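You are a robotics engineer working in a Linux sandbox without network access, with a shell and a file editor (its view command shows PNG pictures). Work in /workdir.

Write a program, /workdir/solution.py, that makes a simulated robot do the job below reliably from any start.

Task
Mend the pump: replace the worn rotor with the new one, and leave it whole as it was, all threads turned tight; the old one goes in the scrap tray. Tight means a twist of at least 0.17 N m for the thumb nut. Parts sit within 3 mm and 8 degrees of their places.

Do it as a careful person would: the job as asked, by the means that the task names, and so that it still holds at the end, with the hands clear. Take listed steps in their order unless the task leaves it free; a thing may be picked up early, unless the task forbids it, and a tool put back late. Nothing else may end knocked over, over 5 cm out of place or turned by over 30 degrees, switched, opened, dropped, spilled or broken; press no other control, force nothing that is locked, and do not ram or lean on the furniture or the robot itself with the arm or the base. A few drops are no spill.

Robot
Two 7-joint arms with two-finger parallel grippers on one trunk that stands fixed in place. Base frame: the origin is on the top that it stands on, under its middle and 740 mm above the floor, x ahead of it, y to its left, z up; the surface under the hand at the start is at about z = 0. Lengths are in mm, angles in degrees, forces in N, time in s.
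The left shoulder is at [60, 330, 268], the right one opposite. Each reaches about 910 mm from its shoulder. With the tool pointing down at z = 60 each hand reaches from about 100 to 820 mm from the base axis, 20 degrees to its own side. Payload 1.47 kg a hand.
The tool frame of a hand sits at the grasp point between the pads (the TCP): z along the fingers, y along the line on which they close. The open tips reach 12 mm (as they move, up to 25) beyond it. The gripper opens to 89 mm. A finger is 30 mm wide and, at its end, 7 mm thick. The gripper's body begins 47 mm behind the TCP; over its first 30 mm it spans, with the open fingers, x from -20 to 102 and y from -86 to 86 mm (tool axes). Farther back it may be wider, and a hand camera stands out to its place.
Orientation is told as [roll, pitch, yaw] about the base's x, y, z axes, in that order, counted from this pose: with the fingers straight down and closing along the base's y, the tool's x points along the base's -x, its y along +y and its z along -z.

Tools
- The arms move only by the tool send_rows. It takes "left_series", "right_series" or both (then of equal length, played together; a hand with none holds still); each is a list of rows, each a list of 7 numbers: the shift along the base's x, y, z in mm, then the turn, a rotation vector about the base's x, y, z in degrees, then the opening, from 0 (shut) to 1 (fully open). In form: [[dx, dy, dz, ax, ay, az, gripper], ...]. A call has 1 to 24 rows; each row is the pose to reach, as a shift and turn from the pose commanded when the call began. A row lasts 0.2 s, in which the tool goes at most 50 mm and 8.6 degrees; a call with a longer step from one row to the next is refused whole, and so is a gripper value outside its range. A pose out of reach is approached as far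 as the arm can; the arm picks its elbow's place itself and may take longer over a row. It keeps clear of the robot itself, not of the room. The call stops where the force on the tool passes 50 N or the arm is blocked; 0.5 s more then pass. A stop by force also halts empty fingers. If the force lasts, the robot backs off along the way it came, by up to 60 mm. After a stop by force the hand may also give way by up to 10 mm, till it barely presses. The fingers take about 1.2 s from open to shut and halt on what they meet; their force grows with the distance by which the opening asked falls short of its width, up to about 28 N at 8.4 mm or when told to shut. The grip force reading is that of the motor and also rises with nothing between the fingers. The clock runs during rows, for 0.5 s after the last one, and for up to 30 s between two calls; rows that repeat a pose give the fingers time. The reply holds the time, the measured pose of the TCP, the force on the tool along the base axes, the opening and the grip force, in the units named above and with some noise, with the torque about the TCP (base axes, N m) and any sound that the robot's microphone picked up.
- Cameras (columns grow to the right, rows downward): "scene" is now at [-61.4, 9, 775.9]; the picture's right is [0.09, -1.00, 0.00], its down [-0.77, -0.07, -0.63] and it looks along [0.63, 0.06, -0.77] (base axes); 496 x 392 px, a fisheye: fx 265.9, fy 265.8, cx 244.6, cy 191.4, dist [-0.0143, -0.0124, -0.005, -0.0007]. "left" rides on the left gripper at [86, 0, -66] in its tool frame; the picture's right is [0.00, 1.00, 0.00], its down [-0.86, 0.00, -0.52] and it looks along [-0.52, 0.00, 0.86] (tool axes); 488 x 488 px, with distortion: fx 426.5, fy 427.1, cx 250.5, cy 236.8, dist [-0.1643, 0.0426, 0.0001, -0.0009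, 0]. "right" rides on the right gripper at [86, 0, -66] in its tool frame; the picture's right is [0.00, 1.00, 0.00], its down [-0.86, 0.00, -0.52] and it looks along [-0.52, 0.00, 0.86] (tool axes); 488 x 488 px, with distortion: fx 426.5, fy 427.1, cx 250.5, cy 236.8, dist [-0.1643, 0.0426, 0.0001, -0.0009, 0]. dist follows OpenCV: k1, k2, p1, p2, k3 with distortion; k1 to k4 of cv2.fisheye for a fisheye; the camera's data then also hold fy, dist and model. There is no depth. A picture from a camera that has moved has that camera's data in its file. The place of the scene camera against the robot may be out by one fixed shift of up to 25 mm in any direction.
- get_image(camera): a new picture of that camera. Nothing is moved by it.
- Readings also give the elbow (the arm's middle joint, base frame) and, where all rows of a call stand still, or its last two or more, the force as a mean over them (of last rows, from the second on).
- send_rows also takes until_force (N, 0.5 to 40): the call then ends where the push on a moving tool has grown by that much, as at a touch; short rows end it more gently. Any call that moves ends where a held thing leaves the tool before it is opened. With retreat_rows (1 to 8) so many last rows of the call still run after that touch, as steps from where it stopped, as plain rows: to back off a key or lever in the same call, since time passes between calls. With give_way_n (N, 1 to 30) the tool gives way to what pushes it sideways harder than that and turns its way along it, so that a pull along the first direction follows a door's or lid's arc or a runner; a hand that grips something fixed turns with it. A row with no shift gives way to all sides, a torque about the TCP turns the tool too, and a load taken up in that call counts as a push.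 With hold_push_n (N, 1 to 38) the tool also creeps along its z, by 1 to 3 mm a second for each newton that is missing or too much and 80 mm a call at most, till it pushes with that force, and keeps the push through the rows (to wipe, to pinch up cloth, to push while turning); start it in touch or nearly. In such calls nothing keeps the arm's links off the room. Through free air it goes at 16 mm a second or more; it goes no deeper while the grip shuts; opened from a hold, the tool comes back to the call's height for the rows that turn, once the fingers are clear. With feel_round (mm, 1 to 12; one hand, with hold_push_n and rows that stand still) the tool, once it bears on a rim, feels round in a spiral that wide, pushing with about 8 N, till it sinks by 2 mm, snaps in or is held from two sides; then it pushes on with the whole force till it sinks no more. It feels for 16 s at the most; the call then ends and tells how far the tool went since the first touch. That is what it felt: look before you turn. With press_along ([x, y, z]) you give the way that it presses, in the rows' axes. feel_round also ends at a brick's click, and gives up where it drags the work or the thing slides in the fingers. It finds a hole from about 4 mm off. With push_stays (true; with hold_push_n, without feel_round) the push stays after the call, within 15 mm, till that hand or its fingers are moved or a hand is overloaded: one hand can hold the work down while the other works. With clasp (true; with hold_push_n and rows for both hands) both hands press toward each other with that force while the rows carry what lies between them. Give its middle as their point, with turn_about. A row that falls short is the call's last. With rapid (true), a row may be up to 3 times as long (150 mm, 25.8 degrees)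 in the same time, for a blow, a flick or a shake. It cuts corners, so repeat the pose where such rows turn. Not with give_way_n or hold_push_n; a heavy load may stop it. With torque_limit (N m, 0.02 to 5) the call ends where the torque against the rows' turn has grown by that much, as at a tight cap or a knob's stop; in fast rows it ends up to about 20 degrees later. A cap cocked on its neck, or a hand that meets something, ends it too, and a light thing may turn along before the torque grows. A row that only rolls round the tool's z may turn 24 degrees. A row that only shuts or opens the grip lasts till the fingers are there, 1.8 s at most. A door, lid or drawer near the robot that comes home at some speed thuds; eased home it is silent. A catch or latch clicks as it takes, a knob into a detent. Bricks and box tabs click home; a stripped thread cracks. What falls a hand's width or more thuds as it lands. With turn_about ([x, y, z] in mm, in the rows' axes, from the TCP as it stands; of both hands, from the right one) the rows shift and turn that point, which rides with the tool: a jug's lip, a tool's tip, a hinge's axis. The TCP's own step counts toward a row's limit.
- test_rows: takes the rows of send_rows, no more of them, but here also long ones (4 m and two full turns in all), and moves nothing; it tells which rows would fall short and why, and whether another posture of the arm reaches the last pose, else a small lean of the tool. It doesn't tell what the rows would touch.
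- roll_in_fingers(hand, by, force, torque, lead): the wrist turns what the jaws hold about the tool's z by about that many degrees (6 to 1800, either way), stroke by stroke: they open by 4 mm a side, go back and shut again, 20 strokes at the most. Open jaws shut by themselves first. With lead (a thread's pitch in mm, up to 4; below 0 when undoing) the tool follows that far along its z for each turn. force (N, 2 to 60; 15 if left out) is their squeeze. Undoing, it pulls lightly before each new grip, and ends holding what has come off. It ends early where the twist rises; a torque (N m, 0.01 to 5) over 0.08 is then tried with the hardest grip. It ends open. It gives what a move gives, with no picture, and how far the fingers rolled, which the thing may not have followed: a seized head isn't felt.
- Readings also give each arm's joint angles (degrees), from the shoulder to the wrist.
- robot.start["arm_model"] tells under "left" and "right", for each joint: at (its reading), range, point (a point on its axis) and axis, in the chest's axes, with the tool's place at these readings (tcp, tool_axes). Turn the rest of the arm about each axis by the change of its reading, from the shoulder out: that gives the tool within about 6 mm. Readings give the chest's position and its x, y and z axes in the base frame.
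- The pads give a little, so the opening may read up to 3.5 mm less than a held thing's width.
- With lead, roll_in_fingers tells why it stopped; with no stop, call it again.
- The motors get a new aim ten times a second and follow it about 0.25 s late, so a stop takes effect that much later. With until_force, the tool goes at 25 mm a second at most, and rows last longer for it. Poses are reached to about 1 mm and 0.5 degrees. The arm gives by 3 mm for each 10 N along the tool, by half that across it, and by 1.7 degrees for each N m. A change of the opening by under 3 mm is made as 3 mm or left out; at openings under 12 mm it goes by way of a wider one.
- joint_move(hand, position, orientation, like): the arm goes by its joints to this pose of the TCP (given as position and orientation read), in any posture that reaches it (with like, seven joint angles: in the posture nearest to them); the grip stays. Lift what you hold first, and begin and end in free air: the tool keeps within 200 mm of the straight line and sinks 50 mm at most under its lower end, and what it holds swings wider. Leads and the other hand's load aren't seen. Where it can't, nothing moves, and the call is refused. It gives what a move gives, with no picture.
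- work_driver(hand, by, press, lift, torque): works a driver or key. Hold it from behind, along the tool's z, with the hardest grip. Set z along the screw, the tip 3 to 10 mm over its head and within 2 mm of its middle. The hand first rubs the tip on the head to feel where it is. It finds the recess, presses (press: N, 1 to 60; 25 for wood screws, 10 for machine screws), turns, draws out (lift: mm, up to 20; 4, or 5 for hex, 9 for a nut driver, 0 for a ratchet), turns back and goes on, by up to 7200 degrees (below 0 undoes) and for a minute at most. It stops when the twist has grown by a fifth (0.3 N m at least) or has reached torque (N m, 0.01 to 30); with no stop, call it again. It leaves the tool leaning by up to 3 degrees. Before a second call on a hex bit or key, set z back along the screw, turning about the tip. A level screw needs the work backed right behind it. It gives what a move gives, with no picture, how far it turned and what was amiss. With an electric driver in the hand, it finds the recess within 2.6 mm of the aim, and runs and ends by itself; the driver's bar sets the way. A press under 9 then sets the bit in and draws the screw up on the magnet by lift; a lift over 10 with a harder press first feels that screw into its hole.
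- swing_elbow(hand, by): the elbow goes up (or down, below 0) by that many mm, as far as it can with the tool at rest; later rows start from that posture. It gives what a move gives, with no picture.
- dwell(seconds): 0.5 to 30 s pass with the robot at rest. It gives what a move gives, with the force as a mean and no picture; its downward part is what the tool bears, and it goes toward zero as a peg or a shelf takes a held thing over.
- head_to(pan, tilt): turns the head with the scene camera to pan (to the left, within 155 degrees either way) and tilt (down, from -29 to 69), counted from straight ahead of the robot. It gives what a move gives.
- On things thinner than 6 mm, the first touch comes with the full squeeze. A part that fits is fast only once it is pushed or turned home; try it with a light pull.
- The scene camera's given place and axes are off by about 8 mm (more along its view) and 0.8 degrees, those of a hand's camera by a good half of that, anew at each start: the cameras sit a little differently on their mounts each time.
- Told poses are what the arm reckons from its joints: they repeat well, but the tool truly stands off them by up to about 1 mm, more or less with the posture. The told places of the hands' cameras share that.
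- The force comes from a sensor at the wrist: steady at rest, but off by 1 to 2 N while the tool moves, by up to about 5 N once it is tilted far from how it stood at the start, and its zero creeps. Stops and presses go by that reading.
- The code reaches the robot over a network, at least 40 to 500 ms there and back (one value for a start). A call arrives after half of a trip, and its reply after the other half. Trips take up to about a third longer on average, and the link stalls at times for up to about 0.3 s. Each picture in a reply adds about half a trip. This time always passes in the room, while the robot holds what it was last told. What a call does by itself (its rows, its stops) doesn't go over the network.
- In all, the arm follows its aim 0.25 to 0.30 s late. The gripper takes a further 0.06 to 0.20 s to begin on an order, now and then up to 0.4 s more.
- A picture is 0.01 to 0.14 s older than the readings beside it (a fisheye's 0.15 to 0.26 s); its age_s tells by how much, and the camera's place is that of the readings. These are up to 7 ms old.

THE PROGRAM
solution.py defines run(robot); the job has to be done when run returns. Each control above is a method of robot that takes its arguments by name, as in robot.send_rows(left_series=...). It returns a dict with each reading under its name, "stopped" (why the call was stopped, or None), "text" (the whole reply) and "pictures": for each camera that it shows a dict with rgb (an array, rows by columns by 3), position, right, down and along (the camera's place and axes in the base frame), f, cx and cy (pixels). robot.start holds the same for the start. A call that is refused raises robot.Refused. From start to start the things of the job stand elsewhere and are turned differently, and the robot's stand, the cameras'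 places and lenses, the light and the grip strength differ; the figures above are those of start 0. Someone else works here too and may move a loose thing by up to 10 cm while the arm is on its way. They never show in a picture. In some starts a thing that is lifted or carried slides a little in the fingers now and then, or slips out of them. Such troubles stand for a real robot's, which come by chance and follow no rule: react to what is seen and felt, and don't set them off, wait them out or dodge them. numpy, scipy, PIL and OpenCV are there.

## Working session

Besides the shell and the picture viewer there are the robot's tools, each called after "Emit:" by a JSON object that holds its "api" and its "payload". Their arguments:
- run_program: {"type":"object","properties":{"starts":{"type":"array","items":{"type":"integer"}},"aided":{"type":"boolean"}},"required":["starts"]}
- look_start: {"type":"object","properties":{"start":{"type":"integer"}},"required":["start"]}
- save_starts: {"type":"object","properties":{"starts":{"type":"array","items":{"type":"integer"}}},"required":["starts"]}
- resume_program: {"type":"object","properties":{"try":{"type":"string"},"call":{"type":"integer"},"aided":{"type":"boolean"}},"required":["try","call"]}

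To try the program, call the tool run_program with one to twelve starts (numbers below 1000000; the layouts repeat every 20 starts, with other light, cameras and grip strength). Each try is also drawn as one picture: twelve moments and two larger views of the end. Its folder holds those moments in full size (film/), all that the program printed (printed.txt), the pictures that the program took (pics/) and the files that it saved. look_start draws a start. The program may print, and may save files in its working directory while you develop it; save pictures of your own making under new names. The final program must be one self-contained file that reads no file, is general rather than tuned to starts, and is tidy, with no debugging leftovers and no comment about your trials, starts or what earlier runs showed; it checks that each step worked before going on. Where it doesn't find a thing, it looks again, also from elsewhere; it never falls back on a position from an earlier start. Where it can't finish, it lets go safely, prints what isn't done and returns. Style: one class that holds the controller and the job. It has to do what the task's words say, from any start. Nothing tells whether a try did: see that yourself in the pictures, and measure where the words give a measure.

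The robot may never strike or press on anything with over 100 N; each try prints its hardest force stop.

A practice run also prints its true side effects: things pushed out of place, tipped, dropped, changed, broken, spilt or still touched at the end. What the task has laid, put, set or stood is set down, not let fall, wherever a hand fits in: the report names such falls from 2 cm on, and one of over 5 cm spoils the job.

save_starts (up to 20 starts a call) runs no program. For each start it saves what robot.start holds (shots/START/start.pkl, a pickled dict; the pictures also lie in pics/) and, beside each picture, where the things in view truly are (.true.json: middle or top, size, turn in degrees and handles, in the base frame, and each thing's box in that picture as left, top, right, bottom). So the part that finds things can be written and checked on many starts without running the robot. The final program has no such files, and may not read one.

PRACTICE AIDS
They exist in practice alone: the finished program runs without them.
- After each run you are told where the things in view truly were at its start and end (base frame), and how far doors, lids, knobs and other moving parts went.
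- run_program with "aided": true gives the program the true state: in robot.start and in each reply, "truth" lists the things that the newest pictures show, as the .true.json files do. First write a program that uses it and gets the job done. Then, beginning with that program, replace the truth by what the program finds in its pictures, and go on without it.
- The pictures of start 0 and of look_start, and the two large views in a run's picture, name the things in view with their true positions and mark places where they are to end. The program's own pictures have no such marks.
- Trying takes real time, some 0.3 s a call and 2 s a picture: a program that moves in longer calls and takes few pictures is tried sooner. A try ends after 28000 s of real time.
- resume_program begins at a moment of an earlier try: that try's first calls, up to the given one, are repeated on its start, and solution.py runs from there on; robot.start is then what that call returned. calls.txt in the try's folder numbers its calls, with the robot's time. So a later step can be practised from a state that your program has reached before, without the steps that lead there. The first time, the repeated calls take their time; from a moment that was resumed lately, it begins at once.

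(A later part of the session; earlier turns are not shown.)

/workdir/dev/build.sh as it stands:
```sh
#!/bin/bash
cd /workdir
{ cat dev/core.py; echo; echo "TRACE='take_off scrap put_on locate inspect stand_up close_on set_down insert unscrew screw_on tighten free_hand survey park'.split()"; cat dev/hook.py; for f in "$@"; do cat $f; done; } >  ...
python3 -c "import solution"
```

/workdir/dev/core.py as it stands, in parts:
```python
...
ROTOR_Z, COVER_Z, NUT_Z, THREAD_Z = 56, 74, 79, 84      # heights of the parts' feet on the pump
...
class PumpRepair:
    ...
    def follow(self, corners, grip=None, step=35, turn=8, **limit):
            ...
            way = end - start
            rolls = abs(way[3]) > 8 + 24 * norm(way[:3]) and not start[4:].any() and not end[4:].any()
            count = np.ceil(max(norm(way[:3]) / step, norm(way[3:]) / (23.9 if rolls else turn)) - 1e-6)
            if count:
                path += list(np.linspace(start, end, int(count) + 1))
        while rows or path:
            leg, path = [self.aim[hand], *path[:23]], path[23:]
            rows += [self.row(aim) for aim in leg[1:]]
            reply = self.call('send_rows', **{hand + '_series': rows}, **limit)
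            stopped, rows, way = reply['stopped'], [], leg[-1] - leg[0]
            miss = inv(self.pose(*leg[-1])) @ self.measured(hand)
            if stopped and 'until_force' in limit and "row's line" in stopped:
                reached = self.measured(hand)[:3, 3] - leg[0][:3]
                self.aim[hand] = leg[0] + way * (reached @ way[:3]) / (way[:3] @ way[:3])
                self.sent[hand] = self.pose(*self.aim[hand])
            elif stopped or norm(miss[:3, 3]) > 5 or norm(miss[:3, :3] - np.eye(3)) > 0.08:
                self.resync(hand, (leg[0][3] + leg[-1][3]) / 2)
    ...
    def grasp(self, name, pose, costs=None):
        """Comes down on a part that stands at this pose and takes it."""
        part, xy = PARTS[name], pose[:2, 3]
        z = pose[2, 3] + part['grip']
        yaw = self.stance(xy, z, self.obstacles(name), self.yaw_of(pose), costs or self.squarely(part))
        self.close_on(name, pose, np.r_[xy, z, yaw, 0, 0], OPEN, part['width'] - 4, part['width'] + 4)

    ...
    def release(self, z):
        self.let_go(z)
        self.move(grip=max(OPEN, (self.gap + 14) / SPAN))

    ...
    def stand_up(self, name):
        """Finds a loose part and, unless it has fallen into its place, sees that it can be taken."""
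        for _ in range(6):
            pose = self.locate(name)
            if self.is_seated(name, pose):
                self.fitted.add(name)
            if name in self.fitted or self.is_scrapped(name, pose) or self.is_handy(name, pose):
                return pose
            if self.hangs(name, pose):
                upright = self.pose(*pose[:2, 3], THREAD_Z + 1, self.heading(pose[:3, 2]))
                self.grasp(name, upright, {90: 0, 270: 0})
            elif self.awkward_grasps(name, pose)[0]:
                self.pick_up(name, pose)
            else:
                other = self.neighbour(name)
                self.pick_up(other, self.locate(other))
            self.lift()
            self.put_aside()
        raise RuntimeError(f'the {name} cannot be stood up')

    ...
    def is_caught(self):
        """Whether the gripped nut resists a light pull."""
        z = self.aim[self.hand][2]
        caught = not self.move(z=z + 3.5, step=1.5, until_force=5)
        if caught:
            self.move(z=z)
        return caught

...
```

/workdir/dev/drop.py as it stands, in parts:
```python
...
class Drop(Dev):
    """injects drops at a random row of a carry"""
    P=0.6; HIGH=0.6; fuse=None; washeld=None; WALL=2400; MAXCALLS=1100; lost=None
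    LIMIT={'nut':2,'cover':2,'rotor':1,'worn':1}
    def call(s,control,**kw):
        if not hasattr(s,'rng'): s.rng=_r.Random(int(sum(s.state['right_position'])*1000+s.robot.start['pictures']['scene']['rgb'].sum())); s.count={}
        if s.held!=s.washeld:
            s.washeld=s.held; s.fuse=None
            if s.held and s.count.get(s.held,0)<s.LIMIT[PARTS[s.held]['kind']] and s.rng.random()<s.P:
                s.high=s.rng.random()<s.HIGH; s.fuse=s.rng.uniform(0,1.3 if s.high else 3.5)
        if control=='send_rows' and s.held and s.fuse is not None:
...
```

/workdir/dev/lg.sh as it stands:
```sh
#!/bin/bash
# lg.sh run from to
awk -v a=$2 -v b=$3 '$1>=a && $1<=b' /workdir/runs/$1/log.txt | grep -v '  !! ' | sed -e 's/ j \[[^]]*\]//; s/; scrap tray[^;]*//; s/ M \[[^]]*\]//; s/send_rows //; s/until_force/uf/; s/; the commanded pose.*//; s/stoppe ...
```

Emit:
{"api": "resume_program", "payload": {"try": "033_start57", "call": 133, "aided": true}}

```text
start 57: the program ran to its end; ended at 898 s after 216 calls; force stops 0; side effects: none; picture: runs/036_start57/film.png
truly, at the start (base frame, mm): new rotor middle [242.0, -210.0, 18.0], turned 110.0 degrees; pump cover middle [310.0, -50.0, 87.0], turned -90.0 degrees; thumb nut middle [310.0, 2.0, 89.0], turned -90.0 degrees; thumb nut middle [310.0, -102.0, 89.0], turned -90.0 degrees; worn rotor middle [310.0, -50.0, 74.0], turned -90.0 degrees; scrap tray top [290.0, 200.0, 4.0], turned -90.0 degrees; leaflet middle [580.0, -174.0, 133.0], turned -100.0 degrees; scrap tray middle [290.0, 200.0, 14.0], turned -90.0 degrees
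truly, at the end (base frame, mm): new rotor middle [310.0, -50.0, 74.0], turned -180.0 degrees; pump cover middle [310.0, -50.0, 87.0], turned -90.0 degrees; thumb nut middle [310.0, 2.0, 88.0], turned 65.0 degrees; thumb nut middle [310.0, -102.0, 88.0], turned 76.0 degrees; worn rotor middle [289.0, 208.0, 22.0], turned 120.0 degrees; scrap tray top [289.0, 208.0, 4.0], turned -92.0 degrees; scrap tray middle [289.0, 208.0, 14.0], turned -92.0 degrees
 142  393.0    examine worn rotor [216.0 -6.9 26.5 -102.4 47.5 -153.2] tilt 127 q 0.67 (1 s)
 151  417.4    examine left nut [186.4 18.6 -0.4 -0.0 0.3 -0.3] tilt 0 q 0.87 (0 s)
 171  465.0    examine worn rotor [215.7 -6.3 26.4 -59.1 14.8 -128.7] tilt 127 q 0.70 (1 s)
Could not put the worn rotor in the tray: the left hand did not get through.
 199  531.3    examine worn rotor [185.5 116.1 22.1 -76.8 -58.9 89.4] tilt 90 q 0.66 (2 s)
 259  664.1    examine right nut [334.4 -210.4 -0.5 -0.0 -0.3 -0.4] tilt 0 q 0.99 (0 s)
 305  779.6    examine left nut [170.3 50.1 -0.3 -0.0 -1.5 -0.6] tilt 2 q 0.96 (0 s)
The pump is mended.
 349  897.9 END wall 850
```

```bash
cd /workdir; bash dev/lg.sh 036_start57 152 215 230 | grep -v PIC | grep -v match; bash dev/lg.sh 034_start47 160 175 230 | cut -c1-200 | head -40
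```

```text
 152  417.4 test_rows [-3 4 -122 -0 1 174 0] every row is in reach
 152  417.4 >> close_on left nut [186.4 18.6 0.0 0.0 0.0 0.0] [182.9   22.11  28.5  -45.     0.     0.  ] 0.41 10.60 32.60
 153  423.9 r  p [183.0 22.6 150.1] o [0.0 -0.3 -44.9] F [-0.2 0.1 0.2] w 36.7 g 0.0 
 154  429.3 r {'uf': 6} p [183.4 22.7 42.7] o [0.0 -0.3 -45.1] F [-0.4 0.3 0.1] w 36.7 g 0.1 
 155  430.6 r {'uf': 6} p [183.2 22.4 28.0] o [0.0 -0.3 -45.1] F [-0.2 -0.1 0.2] w 36.7 g 0.0 
 156  432.0 r  p [183.2 22.3 28.0] o [0.0 -0.3 -45.1] F [-0.1 -0.1 0.5] w 24.0 g 27.9 
 157  435.2 r {'uf': 15} p [183.9 22.6 78.5] o [0.0 -0.3 -45.1] F [-0.4 0.6 -0.5] w 24.0 g 27.9 
 157  435.2 >> set_down [166  54] -45.00 0
 158  437.2 r  p [166.0 54.7 70.0] o [0.0 -0.3 -45.1] F [-0.2 0.1 0.2] w 24.0 g 28.3 
 159  439.6 r {'uf': 6} p [166.6 54.5 37.5] o [0.0 -0.2 -45.1] F [-0.5 0.0 0.2] w 24.0 g 27.8 
 160  441.6 r {'uf': 3} p [166.6 53.9 28.1] o [0.0 -0.3 -45.1] F [-0.4 0.3 0.9] w 24.0 g 27.6 row 6  TOUCH
 161  442.9 r  p [166.6 54.0 28.1] o [0.0 -0.3 -45.1] F [-0.6 0.3 0.5] w 44.4 g 0.1 
 162  444.8 r  p [166.0 53.7 149.6] o [0.1 -0.2 -45.1] F [-0.2 0.3 0.4] w 44.4 g 0.0 
 162  444.8 >> locate worn rotor
 162  444.8 >> inspect worn rotor [215.99  -6.91]
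 162  444.8 >> park right
 163  446.1 r  p [165.9 54.2 200.0] o [0.2 -0.2 -45.1] F [-0.1 0.8 0.0] w 44.4 g 0.1 
 164  452.3 r  p [260.1 -500.2 319.8] o [0.1 -0.2 -45.1] F [-0.8 1.3 -0.4] w 88.9 g 0.1 
 165  453.8 joint_move r  p [259.7 -500.5 320.5] o [-0.1 -0.1 -85.5] F [-0.1 0.5 -0.2] w 88.9 g 0.1 
 166  459.7 l  p [216.1 -9.0 150.0] o [-0.2 0.0 -2.6] F [0.0 0.4 -0.7] w 44.9 g 0.1 
 168  462.5 l  p [218.8 -2.7 149.9] o [0.3 0.0 117.3] F [-0.2 0.3 -0.5] w 44.9 g 0.0 
 170  465.0 l  p [217.8 -3.2 149.8] o [-0.1 0.2 -122.6] F [0.0 -0.2 -0.6] w 44.9 g 0.2 
 171  465.0    examine worn rotor [215.7 -6.3 26.4 -59.1 14.8 -128.7] tilt 127 q 0.70 (1 s)
 172  465.0 test_rows [-4 -1 -114 7 -7 -30 0] every row is in reach
 172  465.0 >> close_on worn rotor [215.7 -6.3 26.4 -59.1 14.8 -128.7] [214.57  -4.55  36.18 207.45  10.     0.  ] 0.65 32 54
 173  472.1 l  p [214.9 -5.1 150.3] o [0.1 9.8 -152.8] F [-0.2 -0.3 -0.6] w 57.6 g 0.0 
 174  477.5 l {'uf': 6} p [214.5 -4.9 41.5] o [0.1 9.8 -152.7] F [-0.3 0.2 -0.5] w 57.6 g 0.0 
 175  478.5 l {'uf': 6} p [214.5 -5.0 36.1] o [0.1 9.7 -152.6] F [-0.2 -0.1 -0.1] w 57.6 g 0.0 
 176  480.6 l  p [214.5 -5.1 36.4] o [0.1 9.8 -152.7] F [-0.3 0.1 0.0] w 46.9 g 27.0 
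 177  485.0 l {'uf': 15} p [213.9 -5.0 119.1] o [0.1 9.8 -152.7] F [-0.3 0.0 -0.9] w 46.9 g 27.5 
 178  485.0 test_rows [-25 119 -88 -34 -32 -142 0] left hand would fall short: row 12 (row 12: joint 2, 4 at its end (1 is at the shoulder); short by 8.0 mm and 7.0 degrees; another posture of the arm 
 179  485.0 test_rows [-25 119 -88 -62 -15 -196 0] every row is in reach
 179  485.0 >> set_down [190 114] 0.00 45.00
 180  492.6 l  p [189.8 113.6 84.2] o [-0.1 16.1 135.7] F [0.0 0.1 -0.5] w 46.9 g 27.1 left hand out of reach, approached as far as the arm can: row 23 (row 23: the arm would meet the robot's body; short by 0.0 mm and 6.0 degrees)
 180  492.6 >> free_hand
 181  492.6 test_rows [0 0 -54 -31 -4 -74 0] left hand would fall short: row 4, 5, 6, 7, 8, 9, 10, 11, 12 (row 4: joint 4 at its end (1 is at the shoulder); short by 5.0 mm and 7.0 degrees; anoth
 182  492.6 test_rows [0 0 -54 -34 14 -132 0] every row is in reach
 182  492.6 >> set_down [190 114] 0.00 45.00
 183  498.7 l  p [190.0 113.8 83.2] o [0.3 40.3 15.1] F [0.2 1.2 -1.0] w 46.9 g 27.2 
 184  499.9 l  p [190.7 113.7 82.8] o [0.1 45.3 -0.1] F [0.3 1.5 -1.1] w 46.9 g 27.2 
 185  502.7 l {'uf': 6} p [190.5 114.0 39.8] o [0.1 44.8 0.0] F [-0.2 1.4 -1.2] w 46.9 g 27.0 
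 186  504.7 l {'uf': 3} p [190.0 113.8 30.6] o [0.1 44.9 0.0] F [0.6 1.4 -0.6] w 46.9 g 27.6 row 7  TOUCH
 187  506.1 l  p [190.0 113.8 30.6] o [0.1 44.9 0.0] F [0.8 1.6 -1.2] w 61.2 g 0.3 
 188  507.8 l  p [190.0 114.5 150.0] o [0.1 44.7 0.0] F [0.7 1.6 -1.2] w 61.2 g 0.0 
 188  507.8 >> scrap worn rotor
 188  507.8 >> locate tray
 188  507.8 >> park left
 189  509.2 l  p [189.8 114.6 200.5] o [0.0 44.7 0.0] F [0.3 1.9 -1.1] w 61.2 g 0.1 
 190  514.2 l  p [259.6 500.8 319.9] o [-0.2 -0.1 0.0] F [0.2 0.4 -0.7] w 88.9 g 0.0 
 191  517.2 joint_move l  p [259.8 498.3 319.5] o [0.2 -0.1 85.2] F [0.0 0.4 -0.2] w 88.9 g 0.1 
 191  517.2 >> inspect tray [288.48 207.56]
 192  521.5 l  p [288.2 206.3 149.6] o [0.2 0.3 -1.6] F [0.0 0.3 -0.9] w 44.0 g 0.0 
 193  521.5 >> stand_up worn rotor
 193  521.5 >> locate worn rotor
 193  521.5 >> inspect worn rotor [166.23 115.94]
 194  524.1 l  p [166.5 116.0 149.9] o [0.0 -0.3 28.2] F [0.3 0.3 -0.6] w 44.0 g 0.0 
 196  528.7 l  p [178.0 114.2 149.9] o [0.1 0.2 148.6] F [0.1 0.0 -0.4] w 44.0 g 0.0 
 198  531.3 l  p [177.1 115.1 150.7] o [0.2 0.0 -91.4] F [0.2 0.4 -0.4] w 44.0 g 0.0 
 199  531.3    examine worn rotor [185.5 116.1 22.1 -76.8 -58.9 89.4] tilt 90 q 0.66 (2 s)
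 200  531.3 test_rows [-5 -2 -112 18 22 -254 0] every row is in reach
 200  531.3 >> close_on worn rotor [185.5 116.1 22.1 -76.8 -58.9 89.4] [172.85 113.27  38.93  12.65 -10.     0.  ] 0.65 32 54
 201  544.2 l  p [174.5 113.7 149.6] o [-0.2 -7.0 92.3] F [0.0 0.5 -0.8] w 58.1 g 0.0 
 202  547.0 l  p [173.0 113.1 149.5] o [-0.2 -10.1 12.1] F [0.0 -0.4 -0.7] w 58.1 g 0.0 
 203  553.7 l {'uf': 6} p [173.2 113.3 43.3] o [-0.1 -10.2 12.2] F [0.1 0.0 -0.2] w 58.1 g 0.0 
 204  554.7 l {'uf': 6} p [173.4 113.1 38.8] o [-0.2 -10.2 12.3] F [-0.2 -0.2 -0.5] w 58.1 g 0.1 
 205  556.9 l  p [173.4 113.1 38.9] o [-0.2 -10.2 12.3] F [-0.2 -0.1 -0.1] w 45.5 g 27.2 
 206  558.3 l {'uf': 15} p [173.2 113.0 45.4] o [-0.2 -10.2 12.3] F [0.3 -0.3 -0.7] w 45.5 g 27.5 
 207  558.3 test_rows [5 1 -14 -33 46 44 0] every row is in reach
 207  558.3 >> set_down [178 114] 60.00 45.00
 208  562.5 l  p [178.0 114.0 82.1] o [-0.5 44.8 59.8] F [0.2 1.2 -1.1] w 45.5 g 26.7 
 209  565.3 l {'uf': 6} p [178.1 113.6 42.2] o [-0.5 44.7 59.8] F [0.7 0.7 -0.9] w 45.5 g 27.5 
 210  567.4 l {'uf': 3} p [178.9 113.7 32.2] o [-0.4 44.7 59.7] F [0.8 1.2 -0.5] w 45.5 g 27.4 row 7  TOUCH
 211  568.7 l  p [178.8 113.7 32.2] o [-0.4 44.7 59.8] F [0.8 1.0 -0.5] w 59.6 g 0.0 
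 212  570.5 l  p [177.8 114.1 150.4] o [-0.6 44.5 59.8] F [0.5 0.5 -0.9] w 59.6 g 0.0 
 212  570.5 >> locate worn rotor
 212  570.5 >> inspect worn rotor [170.46  99.13]
 213  573.7 l  p [170.0 99.0 150.5] o [-0.3 0.0 93.5] F [0.0 0.6 -0.4] w 44.4 g 0.1 
 214  573.7 >> close_on worn rotor [174.9 103.6 0.0 15.6 0.0 0.0] [174.87 103.59  45.   105.56   0.     0.  ] 0.50 13.90 21.90
 215  575.7 l  p [175.5 103.2 149.7] o [0.1 -0.3 105.4] F [0.2 0.3 -0.5] w 44.4 g 0.0 
 160  463.6 PIC 8 left new rotor [279 -41 0] y-51 t0; pump cover [358 -161 0] y-90 t0; thumb nut [250 92 0] y-90 t0; thumb nut [358 -53 0] y149 t0; worn rotor [340 351 42] y-30 t0
 160  463.6 >> confirm tray
 160  463.6    match tray [339.9 348.8 0.0 -0.0 0.0 0.0] q 0.78
 160  463.6 >> set_down [339.92 348.82] 60.00
 161  465.3 l  p [339.8 349.0 87.9] o [-0.2 -0.1 59.9] F [0.1 0.4 -0.4] w 18.0 g 28.1 
 162  467.6 l {'uf': 6} p [339.7 348.4 59.0] o [-0.1 -0.1 59.8] F [0.0 -0.3 -0.2] w 18.0 g 27.9 
 163  469.7 l {'uf': 3} p [340.1 348.6 48.3] o [-0.1 -0.1 59.8] F [-0.2 0.0 1.0] w 18.0 g 28.0 row 7  TOUCH
 164  471.2 l  p [340.1 348.6 48.2] o [-0.1 -0.1 59.8] F [0.0 0.2 0.1] w 44.4 g 0.1 
 165  472.8 l  p [339.3 348.5 149.5] o [0.0 -0.1 60.0] F [0.0 0.7 0.1] w 44.4 g 0.1 
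 166  472.8 PIC 9 left new rotor [279 -41 0] y-51 t0; pump cover [358 -161 0] y-90 t0; thumb nut [250 92 0] y-90 t0; thumb nut [358 -53 0] y149 t0; worn rotor [340 350 4] y-25 t0
 166  472.8 >> confirm tray
 166  472.8    match tray [340.0 349.0 0.0 0.1 0.0 0.0] q 1.00
 166  472.8 >> confirm worn rotor
 166  472.8    match worn [340.6 349.5 4.0 65.5 0.0 0.0] q 0.94
 166  472.8 >> put_on new rotor
 166  472.8 >> stand_up new rotor
 166  472.8 >> locate new rotor
 166  472.8 >> inspect new rotor [278.   -46.42]
 166  472.8 >> park left
 167  474.7 l  p [340.1 348.7 200.6] o [0.1 -0.1 59.9] F [0.2 0.4 -0.2] w 44.4 g 0.1 
 168  478.0 l  p [260.4 500.6 320.5] o [-0.1 -0.1 59.9] F [0.3 0.2 -0.1] w 88.7 g 0.0 
 169  479.5 joint_move l  p [260.9 499.4 320.0] o [0.0 -0.1 85.6] F [0.2 0.5 0.3] w 88.7 g 0.1 
 170  485.2 r  p [278.2 -48.9 149.9] o [0.1 -0.1 0.2] F [0.1 -0.7 -0.2] w 44.7 g 0.1 
 171  485.2 PIC 10 right new rotor [279 -41 0] y-51 t0; pump cover [358 -161 0] y-90 t0; thumb nut [250 92 0] y-90 t0; thumb nut [358 -53 0] y149 t0; worn rotor [340 350 4] y-25 t0
 171  485.2    match rotor [279.1 -41.6 0.0 38.6 0.0 0.0] q 0.91
 171  485.2    match rotor [279.1 -41.6 0.0 38.6 0.0 0.0] q 0.92
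 171  485.2 >> close_on new rotor [279.1 -41.6 0.0 38.6 0.0 0.0] [279.09 -41.65  45.   -51.4    0.     0.  ] 0.50 13.90 21.90
 172  489.1 r  p [278.1 -40.1 149.9] o [-0.2 0.1 -51.3] F [0.5 -0.7 -0.2] w 44.7 g 0.1 
 173  494.3 r {'uf': 6} p [278.3 -40.1 45.7] o [-0.2 0.1 -51.3] F [0.2 -0.2 0.0] w 44.7 g 0.0 
 174  495.9 r  p [278.4 -40.3 45.4] o [-0.2 0.0 -51.3] F [0.3 0.0 0.1] w 0.0 g 22.9 
 175  497.6 r  p [278.4 -40.4 45.4] o [-0.2 0.0 -51.3] F [0.2 -0.3 0.0] w 44.1 g 0.1 
 175  497.6 >> free_hand
```

```bash
cd /workdir/dev; python3 - <<'EOF'
s=open('core.py').read()
def rep(a,b):
    global s
    assert s.count(a)==1,(s.count(a),a)
    s=s.replace(a,b)
rep('''        """Finds a loose part and, unless it has fallen into its place, sees that it can be taken."""
''','''        """Finds a loose part and, unless it has fallen into its place, sees that it can be taken.

        A nut that hangs askew on a stud is pinched upright, whereupon its thread may catch.
        """
''')
rep('''                self.grasp(name, upright, {90: 0, 270: 0})
''','''                self.grasp(name, upright, {90: 0, 270: 0})
                if self.is_caught():
                    self.release(THREAD_Z)
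                    continue
''')
open('core.py','w').write(s)
EOF
awk 'length>104' core.py; python3 -m pyflakes core.py 2>&1 | head; cp core.py core_v6.py; cp core.py ../solution.py; cd ..; python3 -c "import solution"
```

```text
python3.13: No module named pyflakes
```

Emit:
{"api": "run_program", "payload": {"starts": [112,113,114,115,116,117,118,119,120,121,122,123]}}

```text
start 112: the program ran to its end; ended at 583 s after 238 calls; force stops 0; side effects: none; picture: runs/037_start112/film.png
truly, at the start (base frame, mm): new rotor middle [177.0, -46.0, 18.0], turned -106.0 degrees; pump cover middle [310.0, 0.0, 87.0], turned -90.0 degrees; thumb nut middle [310.0, 52.0, 89.0], turned -90.0 degrees; thumb nut middle [310.0, -52.0, 89.0], turned -90.0 degrees; worn rotor middle [310.0, 0.0, 74.0], turned -90.0 degrees; scrap tray top [290.0, 250.0, 4.0], turned -90.0 degrees; scrap tray middle [290.0, 250.0, 14.0], turned -90.0 degrees; leaflet middle [650.0, 92.0, 133.0], turned -91.0 degrees
truly, at the end (base frame, mm): new rotor middle [310.0, 0.0, 74.0], turned 0.0 degrees; pump cover middle [310.0, 0.0, 87.0], turned -90.0 degrees; thumb nut middle [310.0, 52.0, 88.0], turned 70.0 degrees; thumb nut middle [310.0, -52.0, 88.0], turned 75.0 degrees; worn rotor middle [290.0, 250.0, 22.0], turned -60.0 degrees; scrap tray top [290.0, 250.0, 4.0], turned -90.0 degrees; scrap tray middle [290.0, 250.0, 14.0], turned -90.0 degrees
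The pump is mended.

start 113: the program ran to its end; ended at 580 s after 230 calls; force stops 0; side effects: none; picture: runs/037_start113/film.png
truly, at the start (base frame, mm): new rotor middle [459.0, -266.0, 18.0], turned -167.0 degrees; pump cover middle [360.0, -100.0, 87.0], turned -90.0 degrees; thumb nut middle [360.0, -48.0, 89.0], turned -90.0 degrees; thumb nut middle [360.0, -152.0, 89.0], turned -90.0 degrees; worn rotor middle [360.0, -100.0, 74.0], turned -90.0 degrees; scrap tray top [340.0, 150.0, 4.0], turned -90.0 degrees; scrap tray middle [340.0, 150.0, 14.0], turned -90.0 degrees; leaflet middle [683.0, -213.0, 133.0], turned -102.0 degrees
truly, at the end (base frame, mm): new rotor middle [360.0, -100.0, 74.0], turned -91.0 degrees; pump cover middle [360.0, -99.0, 87.0], turned -90.0 degrees; thumb nut middle [360.0, -48.0, 88.0], turned 77.0 degrees; thumb nut middle [360.0, -152.0, 88.0], turned 75.0 degrees; worn rotor middle [338.0, 151.0, 22.0], turned -90.0 degrees; scrap tray top [340.0, 150.0, 4.0], turned -90.0 degrees
The pump is mended.

start 114: the program ran to its end; ended at 625 s after 237 calls; force stops 0; side effects: none; picture: runs/037_start114/film.png
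truly, at the start (base frame, mm): new rotor middle [271.0, -200.0, 18.0], turned -99.0 degrees; pump cover middle [360.0, 0.0, 87.0], turned -90.0 degrees; thumb nut middle [360.0, 52.0, 89.0], turned -90.0 degrees; thumb nut middle [360.0, -52.0, 89.0], turned -90.0 degrees; worn rotor middle [360.0, 0.0, 74.0], turned -90.0 degrees; scrap tray top [340.0, 250.0, 4.0], turned -90.0 degrees; scrap tray middle [340.0, 250.0, 14.0], turned -90.0 degrees; leaflet middle [603.0, -15.0, 133.0], turned -82.0 degrees
truly, at the end (base frame, mm): new rotor middle [360.0, 0.0, 74.0], turned -90.0 degrees; pump cover middle [360.0, 1.0, 87.0], turned -90.0 degrees; thumb nut middle [360.0, 52.0, 88.0], turned 72.0 degrees; thumb nut middle [360.0, -52.0, 88.0], turned 76.0 degrees; worn rotor middle [340.0, 249.0, 22.0], turned -45.0 degrees; scrap tray top [340.0, 250.0, 4.0], turned -90.0 degrees; scrap tray middle [340.0, 250.0, 14.0], turned -90.0 degrees
The pump is mended.

start 115: the program ran to its end; ended at 601 s after 237 calls; force stops 0; side effects: none; picture: runs/037_start115/film.png
truly, at the start (base frame, mm): new rotor middle [147.0, 82.0, 18.0], turned -38.0 degrees; pump cover middle [310.0, 100.0, 87.0], turned -90.0 degrees; thumb nut middle [310.0, 152.0, 89.0], turned -90.0 degrees; thumb nut middle [310.0, 48.0, 89.0], turned -90.0 degrees; worn rotor middle [310.0, 100.0, 74.0], turned -90.0 degrees; scrap tray top [290.0, 350.0, 4.0], turned -90.0 degrees; leaflet middle [598.0, -7.0, 133.0], turned -75.0 degrees; scrap tray middle [290.0, 350.0, 14.0], turned -90.0 degrees
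truly, at the end (base frame, mm): new rotor middle [310.0, 100.0, 74.0], turned -1.0 degrees; pump cover middle [310.0, 99.0, 87.0], turned -90.0 degrees; thumb nut middle [310.0, 152.0, 88.0], turned 73.0 degrees; thumb nut middle [310.0, 48.0, 88.0], turned 94.0 degrees; worn rotor middle [290.0, 350.0, 22.0], turned -30.0 degrees; scrap tray top [290.0, 350.0, 4.0], turned -90.0 degrees; scrap tray middle [290.0, 350.0, 14.0], turned -90.0 degrees
The pump is mended.

start 116: the program ran to its end; ended at 605 s after 236 calls; force stops 0; side effects: none; picture: runs/037_start116/film.png
truly, at the start (base frame, mm): new rotor middle [295.0, -218.0, 18.0], turned -52.0 degrees; pump cover middle [360.0, 0.0, 87.0], turned -90.0 degrees; thumb nut middle [360.0, 52.0, 89.0], turned -90.0 degrees; thumb nut middle [360.0, -52.0, 89.0], turned -90.0 degrees; worn rotor middle [360.0, 0.0, 74.0], turned -90.0 degrees; scrap tray top [340.0, 250.0, 4.0], turned -90.0 degrees; scrap tray middle [340.0, 250.0, 14.0], turned -90.0 degrees; leaflet middle [661.0, 13.0, 133.0], turned -99.0 degrees
truly, at the end (base frame, mm): new rotor middle [360.0, 0.0, 74.0], turned 0.0 degrees; pump cover middle [361.0, 0.0, 87.0], turned -90.0 degrees; thumb nut middle [360.0, 52.0, 88.0], turned 72.0 degrees; thumb nut middle [360.0, -52.0, 88.0], turned 81.0 degrees; worn rotor middle [339.0, 250.0, 22.0], turned -45.0 degrees; scrap tray top [340.0, 250.0, 4.0], turned -90.0 degrees; scrap tray middle [340.0, 250.0, 14.0], turned -90.0 degrees
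The pump is mended.

start 117: the program ran to its end; ended at 575 s after 234 calls; force stops 0; side effects: none; picture: runs/037_start117/film.png
truly, at the start (base frame, mm): new rotor middle [242.0, -210.0, 18.0], turned 110.0 degrees; pump cover middle [310.0, -50.0, 87.0], turned -90.0 degrees; thumb nut middle [310.0, 2.0, 89.0], turned -90.0 degrees; thumb nut middle [310.0, -102.0, 89.0], turned -90.0 degrees; worn rotor middle [310.0, -50.0, 74.0], turned -90.0 degrees; scrap tray top [290.0, 200.0, 4.0], turned -90.0 degrees; leaflet middle [580.0, -174.0, 133.0], turned -100.0 degrees; scrap tray middle [290.0, 200.0, 14.0], turned -90.0 degrees
truly, at the end (base frame, mm): new rotor middle [310.0, -50.0, 74.0], turned 180.0 degrees; pump cover middle [310.0, -50.0, 87.0], turned -90.0 degrees; thumb nut middle [310.0, 2.0, 88.0], turned 73.0 degrees; thumb nut middle [310.0, -102.0, 88.0], turned 79.0 degrees; worn rotor middle [290.0, 200.0, 22.0], turned -60.0 degrees; scrap tray top [290.0, 200.0, 4.0], turned -90.0 degrees; scrap tray middle [290.0, 200.0, 14.0], turned -90.0 degrees
The pump is mended.

start 118: the program ran to its end; ended at 630 s after 239 calls; force stops 0; side effects: none; picture: runs/037_start118/film.png
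truly, at the start (base frame, mm): new rotor middle [356.0, -121.0, 18.0], turned -148.0 degrees; pump cover middle [310.0, 100.0, 87.0], turned -90.0 degrees; thumb nut middle [310.0, 152.0, 89.0], turned -90.0 degrees; thumb nut middle [310.0, 48.0, 89.0], turned -90.0 degrees; worn rotor middle [310.0, 100.0, 74.0], turned -90.0 degrees; scrap tray top [290.0, 350.0, 4.0], turned -90.0 degrees; leaflet middle [541.0, 53.0, 133.0], turned -86.0 degrees; scrap tray middle [290.0, 350.0, 14.0], turned -90.0 degrees
truly, at the end (base frame, mm): new rotor middle [310.0, 100.0, 74.0], turned -90.0 degrees; pump cover middle [311.0, 100.0, 87.0], turned -90.0 degrees; thumb nut middle [310.0, 152.0, 88.0], turned 90.0 degrees; thumb nut middle [310.0, 48.0, 88.0], turned 95.0 degrees; worn rotor middle [290.0, 350.0, 22.0], turned -29.0 degrees; scrap tray top [290.0, 350.0, 4.0], turned -90.0 degrees; scrap tray middle [290.0, 350.0, 14.0], turned -90.0 degrees
The pump is mended.

start 119: the program ran to its end; ended at 580 s after 231 calls; force stops 0; side effects: none; picture: runs/037_start119/film.png
truly, at the start (base frame, mm): new rotor middle [422.0, 83.0, 18.0], turned -145.0 degrees; pump cover middle [360.0, -50.0, 87.0], turned -90.0 degrees; thumb nut middle [360.0, 2.0, 89.0], turned -90.0 degrees; thumb nut middle [360.0, -102.0, 89.0], turned -90.0 degrees; worn rotor middle [360.0, -50.0, 74.0], turned -90.0 degrees; scrap tray top [340.0, 200.0, 4.0], turned -90.0 degrees; scrap tray middle [340.0, 200.0, 14.0], turned -90.0 degrees; leaflet middle [624.0, 25.0, 133.0], turned -95.0 degrees
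truly, at the end (base frame, mm): new rotor middle [360.0, -50.0, 74.0], turned -90.0 degrees; pump cover middle [360.0, -49.0, 87.0], turned -90.0 degrees; thumb nut middle [360.0, 2.0, 88.0], turned 89.0 degrees; thumb nut middle [360.0, -102.0, 88.0], turned 75.0 degrees; worn rotor middle [338.0, 199.0, 22.0], turned -60.0 degrees; scrap tray top [340.0, 200.0, 4.0], turned -90.0 degrees; scrap tray middle [340.0, 200.0, 14.0], turned -90.0 degrees
The pump is mended.

start 120: the program ran to its end; ended at 615 s after 264 calls; force stops 0; side effects: none; picture: runs/037_start120/film.png
truly, at the start (base frame, mm): new rotor middle [305.0, -200.0, 18.0], turned 78.0 degrees; pump cover middle [310.0, 0.0, 87.0], turned -90.0 degrees; thumb nut middle [310.0, 52.0, 89.0], turned -90.0 degrees; thumb nut middle [310.0, -52.0, 89.0], turned -90.0 degrees; worn rotor middle [310.0, 0.0, 74.0], turned -90.0 degrees; scrap tray top [290.0, 250.0, 4.0], turned -90.0 degrees; leaflet middle [530.0, 28.0, 133.0], turned -95.0 degrees; scrap tray middle [290.0, 250.0, 14.0], turned -90.0 degrees; glove box middle [680.0, 530.0, 35.0], turned -84.0 degrees
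truly, at the end (base frame, mm): new rotor middle [310.0, 0.0, 74.0], turned 90.0 degrees; pump cover middle [310.0, 0.0, 87.0], turned -90.0 degrees; thumb nut middle [310.0, 52.0, 88.0], turned 117.0 degrees; thumb nut middle [310.0, -52.0, 88.0], turned 90.0 degrees; worn rotor middle [290.0, 251.0, 22.0], turned -60.0 degrees; scrap tray top [290.0, 250.0, 4.0], turned -90.0 degrees; scrap tray middle [290.0, 250.0, 14.0], turned -90.0 degrees
Could not put the cover on: the fingers did not get hold of the cover.
Could not screw the left nut on: the left nut is not in the fingers.
The pump is mended.

start 121: the program ran to its end; ended at 610 s after 232 calls; force stops 0; side effects: none; picture: runs/037_start121/film.png
truly, at the start (base frame, mm): new rotor middle [252.0, -247.0, 18.0], turned -48.0 degrees; pump cover middle [310.0, -50.0, 87.0], turned -90.0 degrees; thumb nut middle [310.0, 2.0, 89.0], turned -90.0 degrees; thumb nut middle [310.0, -102.0, 89.0], turned -90.0 degrees; worn rotor middle [310.0, -50.0, 74.0], turned -90.0 degrees; scrap tray top [290.0, 200.0, 4.0], turned -90.0 degrees; scrap tray middle [290.0, 200.0, 14.0], turned -90.0 degrees; leaflet middle [552.0, -81.0, 133.0], turned -86.0 degrees
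truly, at the end (base frame, mm): new rotor middle [310.0, -50.0, 74.0], turned 0.0 degrees; pump cover middle [311.0, -51.0, 87.0], turned -90.0 degrees; thumb nut middle [310.0, 2.0, 88.0], turned 94.0 degrees; thumb nut middle [310.0, -102.0, 88.0], turned 85.0 degrees; worn rotor middle [290.0, 200.0, 22.0], turned -60.0 degrees; scrap tray top [290.0, 200.0, 4.0], turned -90.0 degrees; scrap tray middle [290.0, 200.0, 14.0], turned -90.0 degrees
The pump is mended.

start 122: the program ran to its end; ended at 586 s after 233 calls; force stops 0; side effects: none; picture: runs/037_start122/film.png
truly, at the start (base frame, mm): new rotor middle [251.0, -218.0, 18.0], turned -53.0 degrees; pump cover middle [310.0, -50.0, 87.0], turned -90.0 degrees; thumb nut middle [310.0, 2.0, 89.0], turned -90.0 degrees; thumb nut middle [310.0, -102.0, 89.0], turned -90.0 degrees; worn rotor middle [310.0, -50.0, 74.0], turned -90.0 degrees; scrap tray top [290.0, 200.0, 4.0], turned -90.0 degrees; leaflet middle [571.0, 6.0, 133.0], turned -94.0 degrees; scrap tray middle [290.0, 200.0, 14.0], turned -90.0 degrees
truly, at the end (base frame, mm): new rotor middle [310.0, -50.0, 74.0], turned 0.0 degrees; pump cover middle [310.0, -51.0, 87.0], turned -90.0 degrees; thumb nut middle [310.0, 2.0, 88.0], turned 93.0 degrees; thumb nut middle [310.0, -102.0, 88.0], turned 79.0 degrees; worn rotor middle [290.0, 199.0, 22.0], turned -60.0 degrees; scrap tray top [290.0, 200.0, 4.0], turned -90.0 degrees; scrap tray middle [290.0, 200.0, 14.0], turned -90.0 degrees
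The pump is mended.

start 123: the program ran to its end; ended at 572 s after 235 calls; force stops 0; side effects: none; picture: runs/037_start123/film.png
truly, at the start (base frame, mm): new rotor middle [431.0, -259.0, 18.0], turned -118.0 degrees; pump cover middle [360.0, 0.0, 87.0], turned -90.0 degrees; thumb nut middle [360.0, 52.0, 89.0], turned -90.0 degrees; thumb nut middle [360.0, -52.0, 89.0], turned -90.0 degrees; worn rotor middle [360.0, 0.0, 74.0], turned -90.0 degrees; scrap tray top [340.0, 250.0, 4.0], turned -90.0 degrees; scrap tray middle [340.0, 250.0, 14.0], turned -90.0 degrees; leaflet middle [635.0, 112.0, 133.0], turned -95.0 degrees
truly, at the end (base frame, mm): new rotor middle [360.0, 0.0, 74.0], turned -90.0 degrees; pump cover middle [361.0, 0.0, 87.0], turned -90.0 degrees; thumb nut middle [360.0, 52.0, 88.0], turned 72.0 degrees; thumb nut middle [360.0, -52.0, 88.0], turned 77.0 degrees; worn rotor middle [340.0, 249.0, 22.0], turned -45.0 degrees; scrap tray top [340.0, 250.0, 4.0], turned -90.0 degrees; scrap tray middle [340.0, 250.0, 14.0], turned -90.0 degrees
The pump is mended.
```

```bash
cd /workdir; for r in 034_start47 035_start58; do echo == $r; grep -n -A12 '>> tighten' runs/$r/log.txt | grep -v '!!' | sed -e 's/ j \[[^]]*\]//; s/; scrap tray[^;]*//; s/send_rows //' | cut -c1-210; done; ls runs/037_start120 runs/037_start120/film
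```

```text
== 034_start47
223: 236  652.6 >> tighten [359.95  47.  ] 3.49
224- 237  654.6 r  p [359.9 47.9 108.1] o [0.3 0.0 3.7] F [0.6 -0.4 -0.3] M [0.06 0.08 0.01] w 35.7 g 0.1 
225- 238  656.2 r  p [360.0 46.9 107.7] o [0.1 0.1 3.5] F [0.8 -1.6 0.0] M [0.05 0.08 0.01] w 24.9 g 28.5 
226- 239  657.6 r  p [360.0 46.9 107.7] o [0.1 0.1 -4.3] F [0.6 -1.6 -0.3] M [0.18 0.04 0.19] w 24.9 g 27.8 
227- 240  659.0 r  p [360.0 46.9 107.7] o [0.1 0.1 -12.3] F [-0.2 -1.3 0.2] M [0.00 0.00 0.17] w 24.9 g 28.2 
228- 241  660.5 r  p [360.0 47.0 107.7] o [0.1 0.0 -20.1] F [0.2 -1.6 0.9] M [0.13 0.06 0.23] w 24.9 g 27.5 
229- 242  662.0 r  p [359.9 47.0 107.7] o [0.1 0.0 -28.1] F [0.3 -0.6 0.3] M [0.03 0.03 0.35] w 24.9 g 27.8 
230- 243  663.4 r  p [359.7 47.2 107.6] o [0.0 0.1 -36.2] F [0.5 -0.4 0.0] M [0.11 0.08 0.24] w 24.9 g 27.8 
231- 244  664.8 r  p [359.7 47.1 107.6] o [0.0 0.1 -36.4] F [0.3 -0.5 -0.2] M [0.07 0.04 0.01] w 36.0 g 0.0 
232- 245  664.8 PIC 23 right new rotor [360 100 56] y-90 t0; pump cover [360 100 74] y-90 t0; thumb nut [250 92 0] y-90 t0; thumb nut [360 48 79] y115 t0; worn rotor [340 350 4] y-25 t0
233- 245  664.8 GAP right nut 0.17 q 1.00
234- 246  666.9 r  p [360.0 47.1 150.2] o [0.1 0.1 -36.4] F [0.4 -0.4 0.0] M [0.05 0.05 0.01] w 36.0 g 0.0 
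235- 246  666.9 >> put_on left nut
--
281: 280  769.9 >> tighten [360.17 150.99] 10.03
282- 281  772.0 r  p [360.5 151.3 107.8] o [0.0 -0.1 10.3] F [0.3 -0.3 -0.4] M [0.04 0.05 0.01] w 35.7 g 0.0 
283- 282  773.6 r  p [360.4 151.0 107.6] o [0.0 -0.1 10.2] F [-0.5 -2.3 0.7] M [0.03 -0.04 0.06] w 24.9 g 28.1 
284- 283  775.1 r  p [360.4 151.0 107.6] o [0.0 -0.1 2.5] F [0.4 -1.2 0.2] M [0.08 0.11 0.13] w 24.9 g 28.4 
285- 284  776.5 r  p [360.4 150.9 107.6] o [0.0 -0.1 -5.6] F [1.5 1.4 -0.4] M [0.07 0.04 0.22] w 24.9 g 27.8 
286- 285  777.9 r  p [360.4 150.9 107.6] o [0.0 0.0 -13.4] F [1.1 1.1 -0.3] M [0.06 -0.01 0.30] w 24.9 g 27.8 
287- 286  779.3 r  p [360.3 151.0 107.6] o [0.0 -0.1 -21.2] F [1.1 1.0 -0.1] M [-0.03 0.08 0.21] w 24.9 g 27.8 
288- 287  780.9 r  p [360.2 151.0 107.6] o [-0.1 0.0 -29.5] F [0.6 -0.9 0.3] M [0.03 0.09 0.24] w 24.4 g 27.8 
289- 288  782.4 r  p [360.4 151.0 107.5] o [-0.1 0.1 -37.1] F [0.6 -0.8 0.4] M [0.10 0.07 0.36] w 24.4 g 28.0 
290- 289  783.6 r  p [360.4 150.9 107.4] o [-0.1 0.0 -37.8] F [0.8 -0.6 0.0] M [0.10 0.12 0.02] w 35.7 g 0.1 
291- 290  783.6 PIC 29 right new rotor [360 100 56] y-90 t0; pump cover [360 100 74] y-90 t0; thumb nut [360 152 79] y-141 t0; thumb nut [360 48 79] y116 t0; worn rotor [340 350 4] y-25 t0
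292- 290  783.6 GAP left nut 0.09 q 1.00
293- 291  785.5 r  p [360.3 151.4 150.2] o [0.2 0.0 -37.8] F [0.2 -0.5 -0.5] M [0.06 0.04 0.02] w 35.1 g 0.1 
== 035_start58
264: 236  616.1 >> tighten [310.41  47.21] 8.42
265- 237  618.2 r  p [310.4 47.1 107.1] o [0.2 0.3 9.3] F [-0.3 0.4 0.4] M [-0.07 -0.05 -0.01] w 36.0 g 0.2 
266- 238  619.6 r  p [310.4 47.5 107.3] o [0.2 0.3 9.2] F [-0.7 2.1 0.6] M [-0.07 -0.09 0.00] w 24.8 g 27.5 
267- 239  620.9 r  p [310.4 47.4 107.2] o [0.1 0.2 1.1] F [-0.6 0.3 1.4] M [-0.23 -0.07 0.07] w 24.8 g 28.6 
268- 240  622.1 r  p [310.5 47.4 107.2] o [0.1 0.3 -6.6] F [-0.1 -0.4 1.3] M [0.04 -0.01 0.11] w 24.5 g 28.0 
269- 241  623.3 r  p [310.5 47.3 107.2] o [0.1 0.3 -14.6] F [-0.1 0.3 0.6] M [-0.28 -0.05 0.17] w 24.5 g 27.7 
270- 242  624.6 r  p [310.3 47.3 107.2] o [0.0 0.3 -22.3] F [0.1 -0.6 0.5] M [0.15 -0.07 0.21] w 24.1 g 27.2 
271- 243  625.8 r  p [310.3 47.2 107.2] o [0.0 0.3 -30.6] F [0.5 1.0 0.3] M [-0.07 -0.04 0.33] w 24.5 g 28.0 
272- 244  627.0 r  p [310.3 47.1 107.2] o [0.0 0.2 -38.4] F [-0.1 -0.9 1.4] M [-0.12 0.02 0.31] w 24.5 g 28.4 
273- 245  628.3 r  p [310.3 47.1 107.2] o [0.0 0.2 -39.0] F [-0.5 0.4 0.2] M [-0.07 -0.06 -0.01] w 35.7 g 0.1 
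274- 246  628.3 PIC 25 right new rotor [310 100 56] y-90 t0; pump cover [310 100 74] y-90 t0; thumb nut [189 55 0] y81 t0; thumb nut [310 48 79] y69 t0; worn rotor [290 350 4] y-23 t0
275- 246  628.3 GAP right nut -0.35 q 1.00
276- 247  629.7 r  p [310.4 47.2 150.1] o [0.0 -0.2 -39.5] F [-0.6 1.1 0.2] M [-0.16 -0.06 -0.01] w 35.7 g 0.1 
--
325: 283  731.5 >> tighten [310.64 151.21] 14.49
326- 284  733.5 r  p [311.1 150.8 107.7] o [0.1 0.0 15.1] F [0.3 0.0 0.2] M [-0.03 0.03 -0.01] w 35.7 g 0.1 
327- 285  735.0 r  p [311.0 150.9 107.8] o [0.1 0.0 15.0] F [0.1 0.8 0.4] M [-0.02 0.02 0.00] w 24.1 g 27.9 
328- 286  736.2 r  p [311.0 150.9 107.8] o [0.0 0.0 7.1] F [0.5 2.0 0.5] M [-0.13 -0.03 0.14] w 24.1 g 28.4 
329- 287  737.4 r  p [311.0 150.9 107.7] o [-0.1 0.0 -0.9] F [0.1 -0.7 0.6] M [0.13 -0.02 0.21] w 24.1 g 28.4 
330- 288  738.7 r  p [311.0 150.8 107.7] o [0.0 0.0 -8.8] F [0.1 -1.1 1.2] M [-0.05 0.10 0.13] w 24.1 g 27.8 
331- 289  740.0 r  p [311.0 150.8 107.7] o [0.0 0.0 -16.8] F [0.2 -0.8 1.1] M [0.03 -0.02 0.32] w 24.5 g 28.3 
332- 290  741.2 r  p [310.8 150.9 107.7] o [-0.1 0.0 -24.6] F [0.7 0.0 0.9] M [0.02 -0.02 0.40] w 24.5 g 28.0 
333- 291  742.5 r  p [310.8 150.9 107.7] o [-0.1 0.0 -25.2] F [-0.1 0.1 0.5] M [-0.04 -0.02 0.00] w 35.7 g 0.0 
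334- 292  742.5 PIC 31 right new rotor [310 100 56] y-90 t0; pump cover [310 100 74] y-90 t0; thumb nut [310 152 79] y83 t0; thumb nut [310 48 79] y69 t0; worn rotor [290 350 4] y-23 t0
335- 292  742.5 GAP left nut -0.39 q 1.00
336- 293  743.9 r  p [311.1 151.6 150.3] o [0.2 0.0 -25.3] F [-0.2 0.3 0.0] M [-0.07 -0.02 0.00] w 35.7 g 0.1 
337- 293  743.9 >> free_hand
runs/037_start120:
calls.txt
film
film.png
pics
printed.txt
solution.py

runs/037_start120/film:
00_0s.png
01_19s.png
02_53s.png
03_83s.png
04_114s.png
05_147s.png
06_203s.png
07_253s.png
08_312s.png
09_393s.png
10_516s.png
11_615s.png
```

View /workdir/runs/037_start120/film.png

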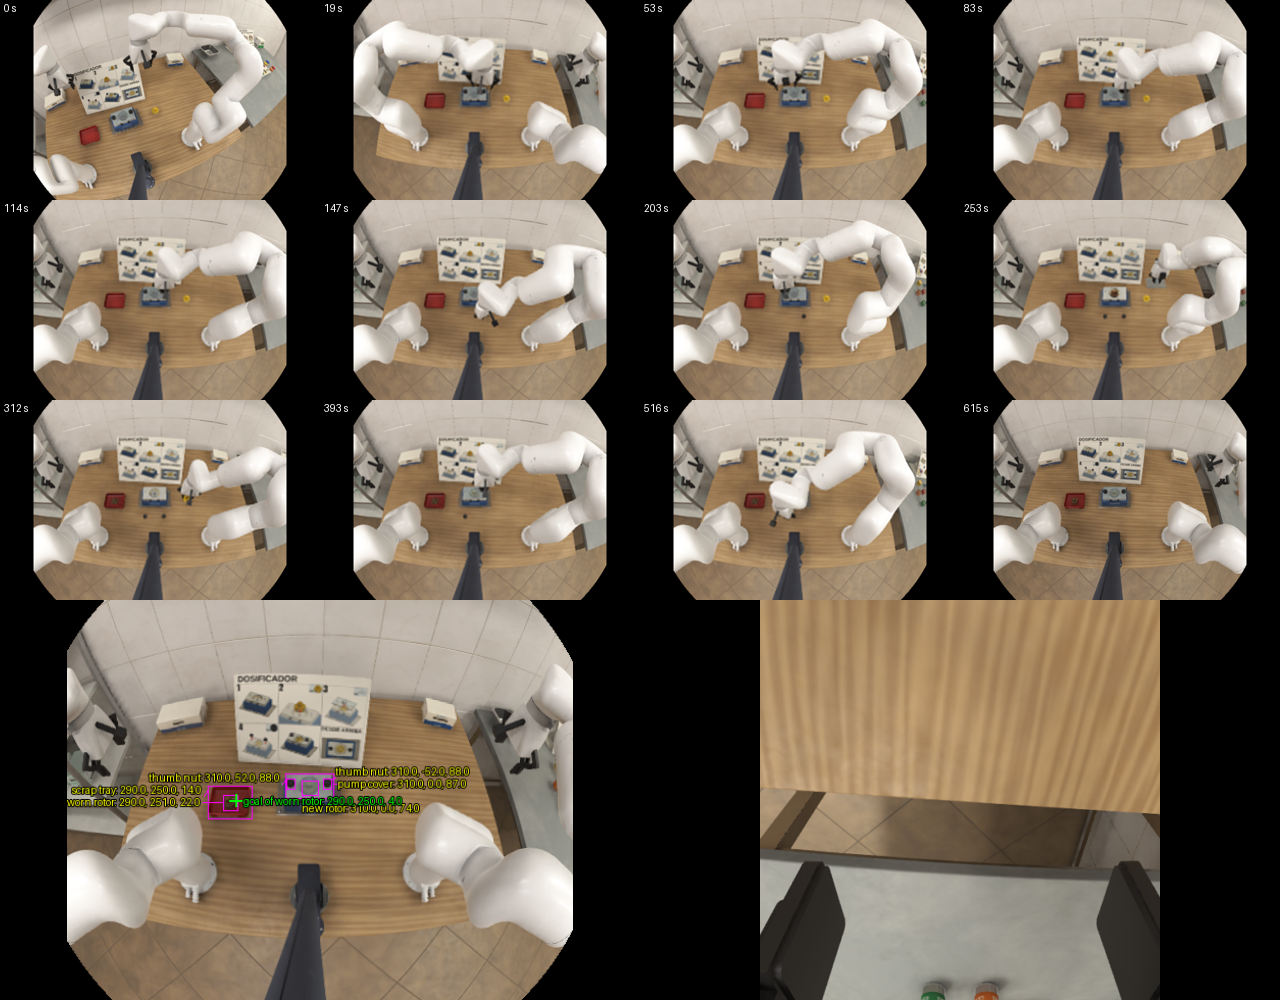

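```bash
cd /workdir; sed -i 's/P=0.6; HIGH=0.6/P=0.45; HIGH=0.6/; s/WALL=2400/WALL=2000/' dev/drop.py; bash dev/build.sh dev/drop.py
```

```text
(no output)
```

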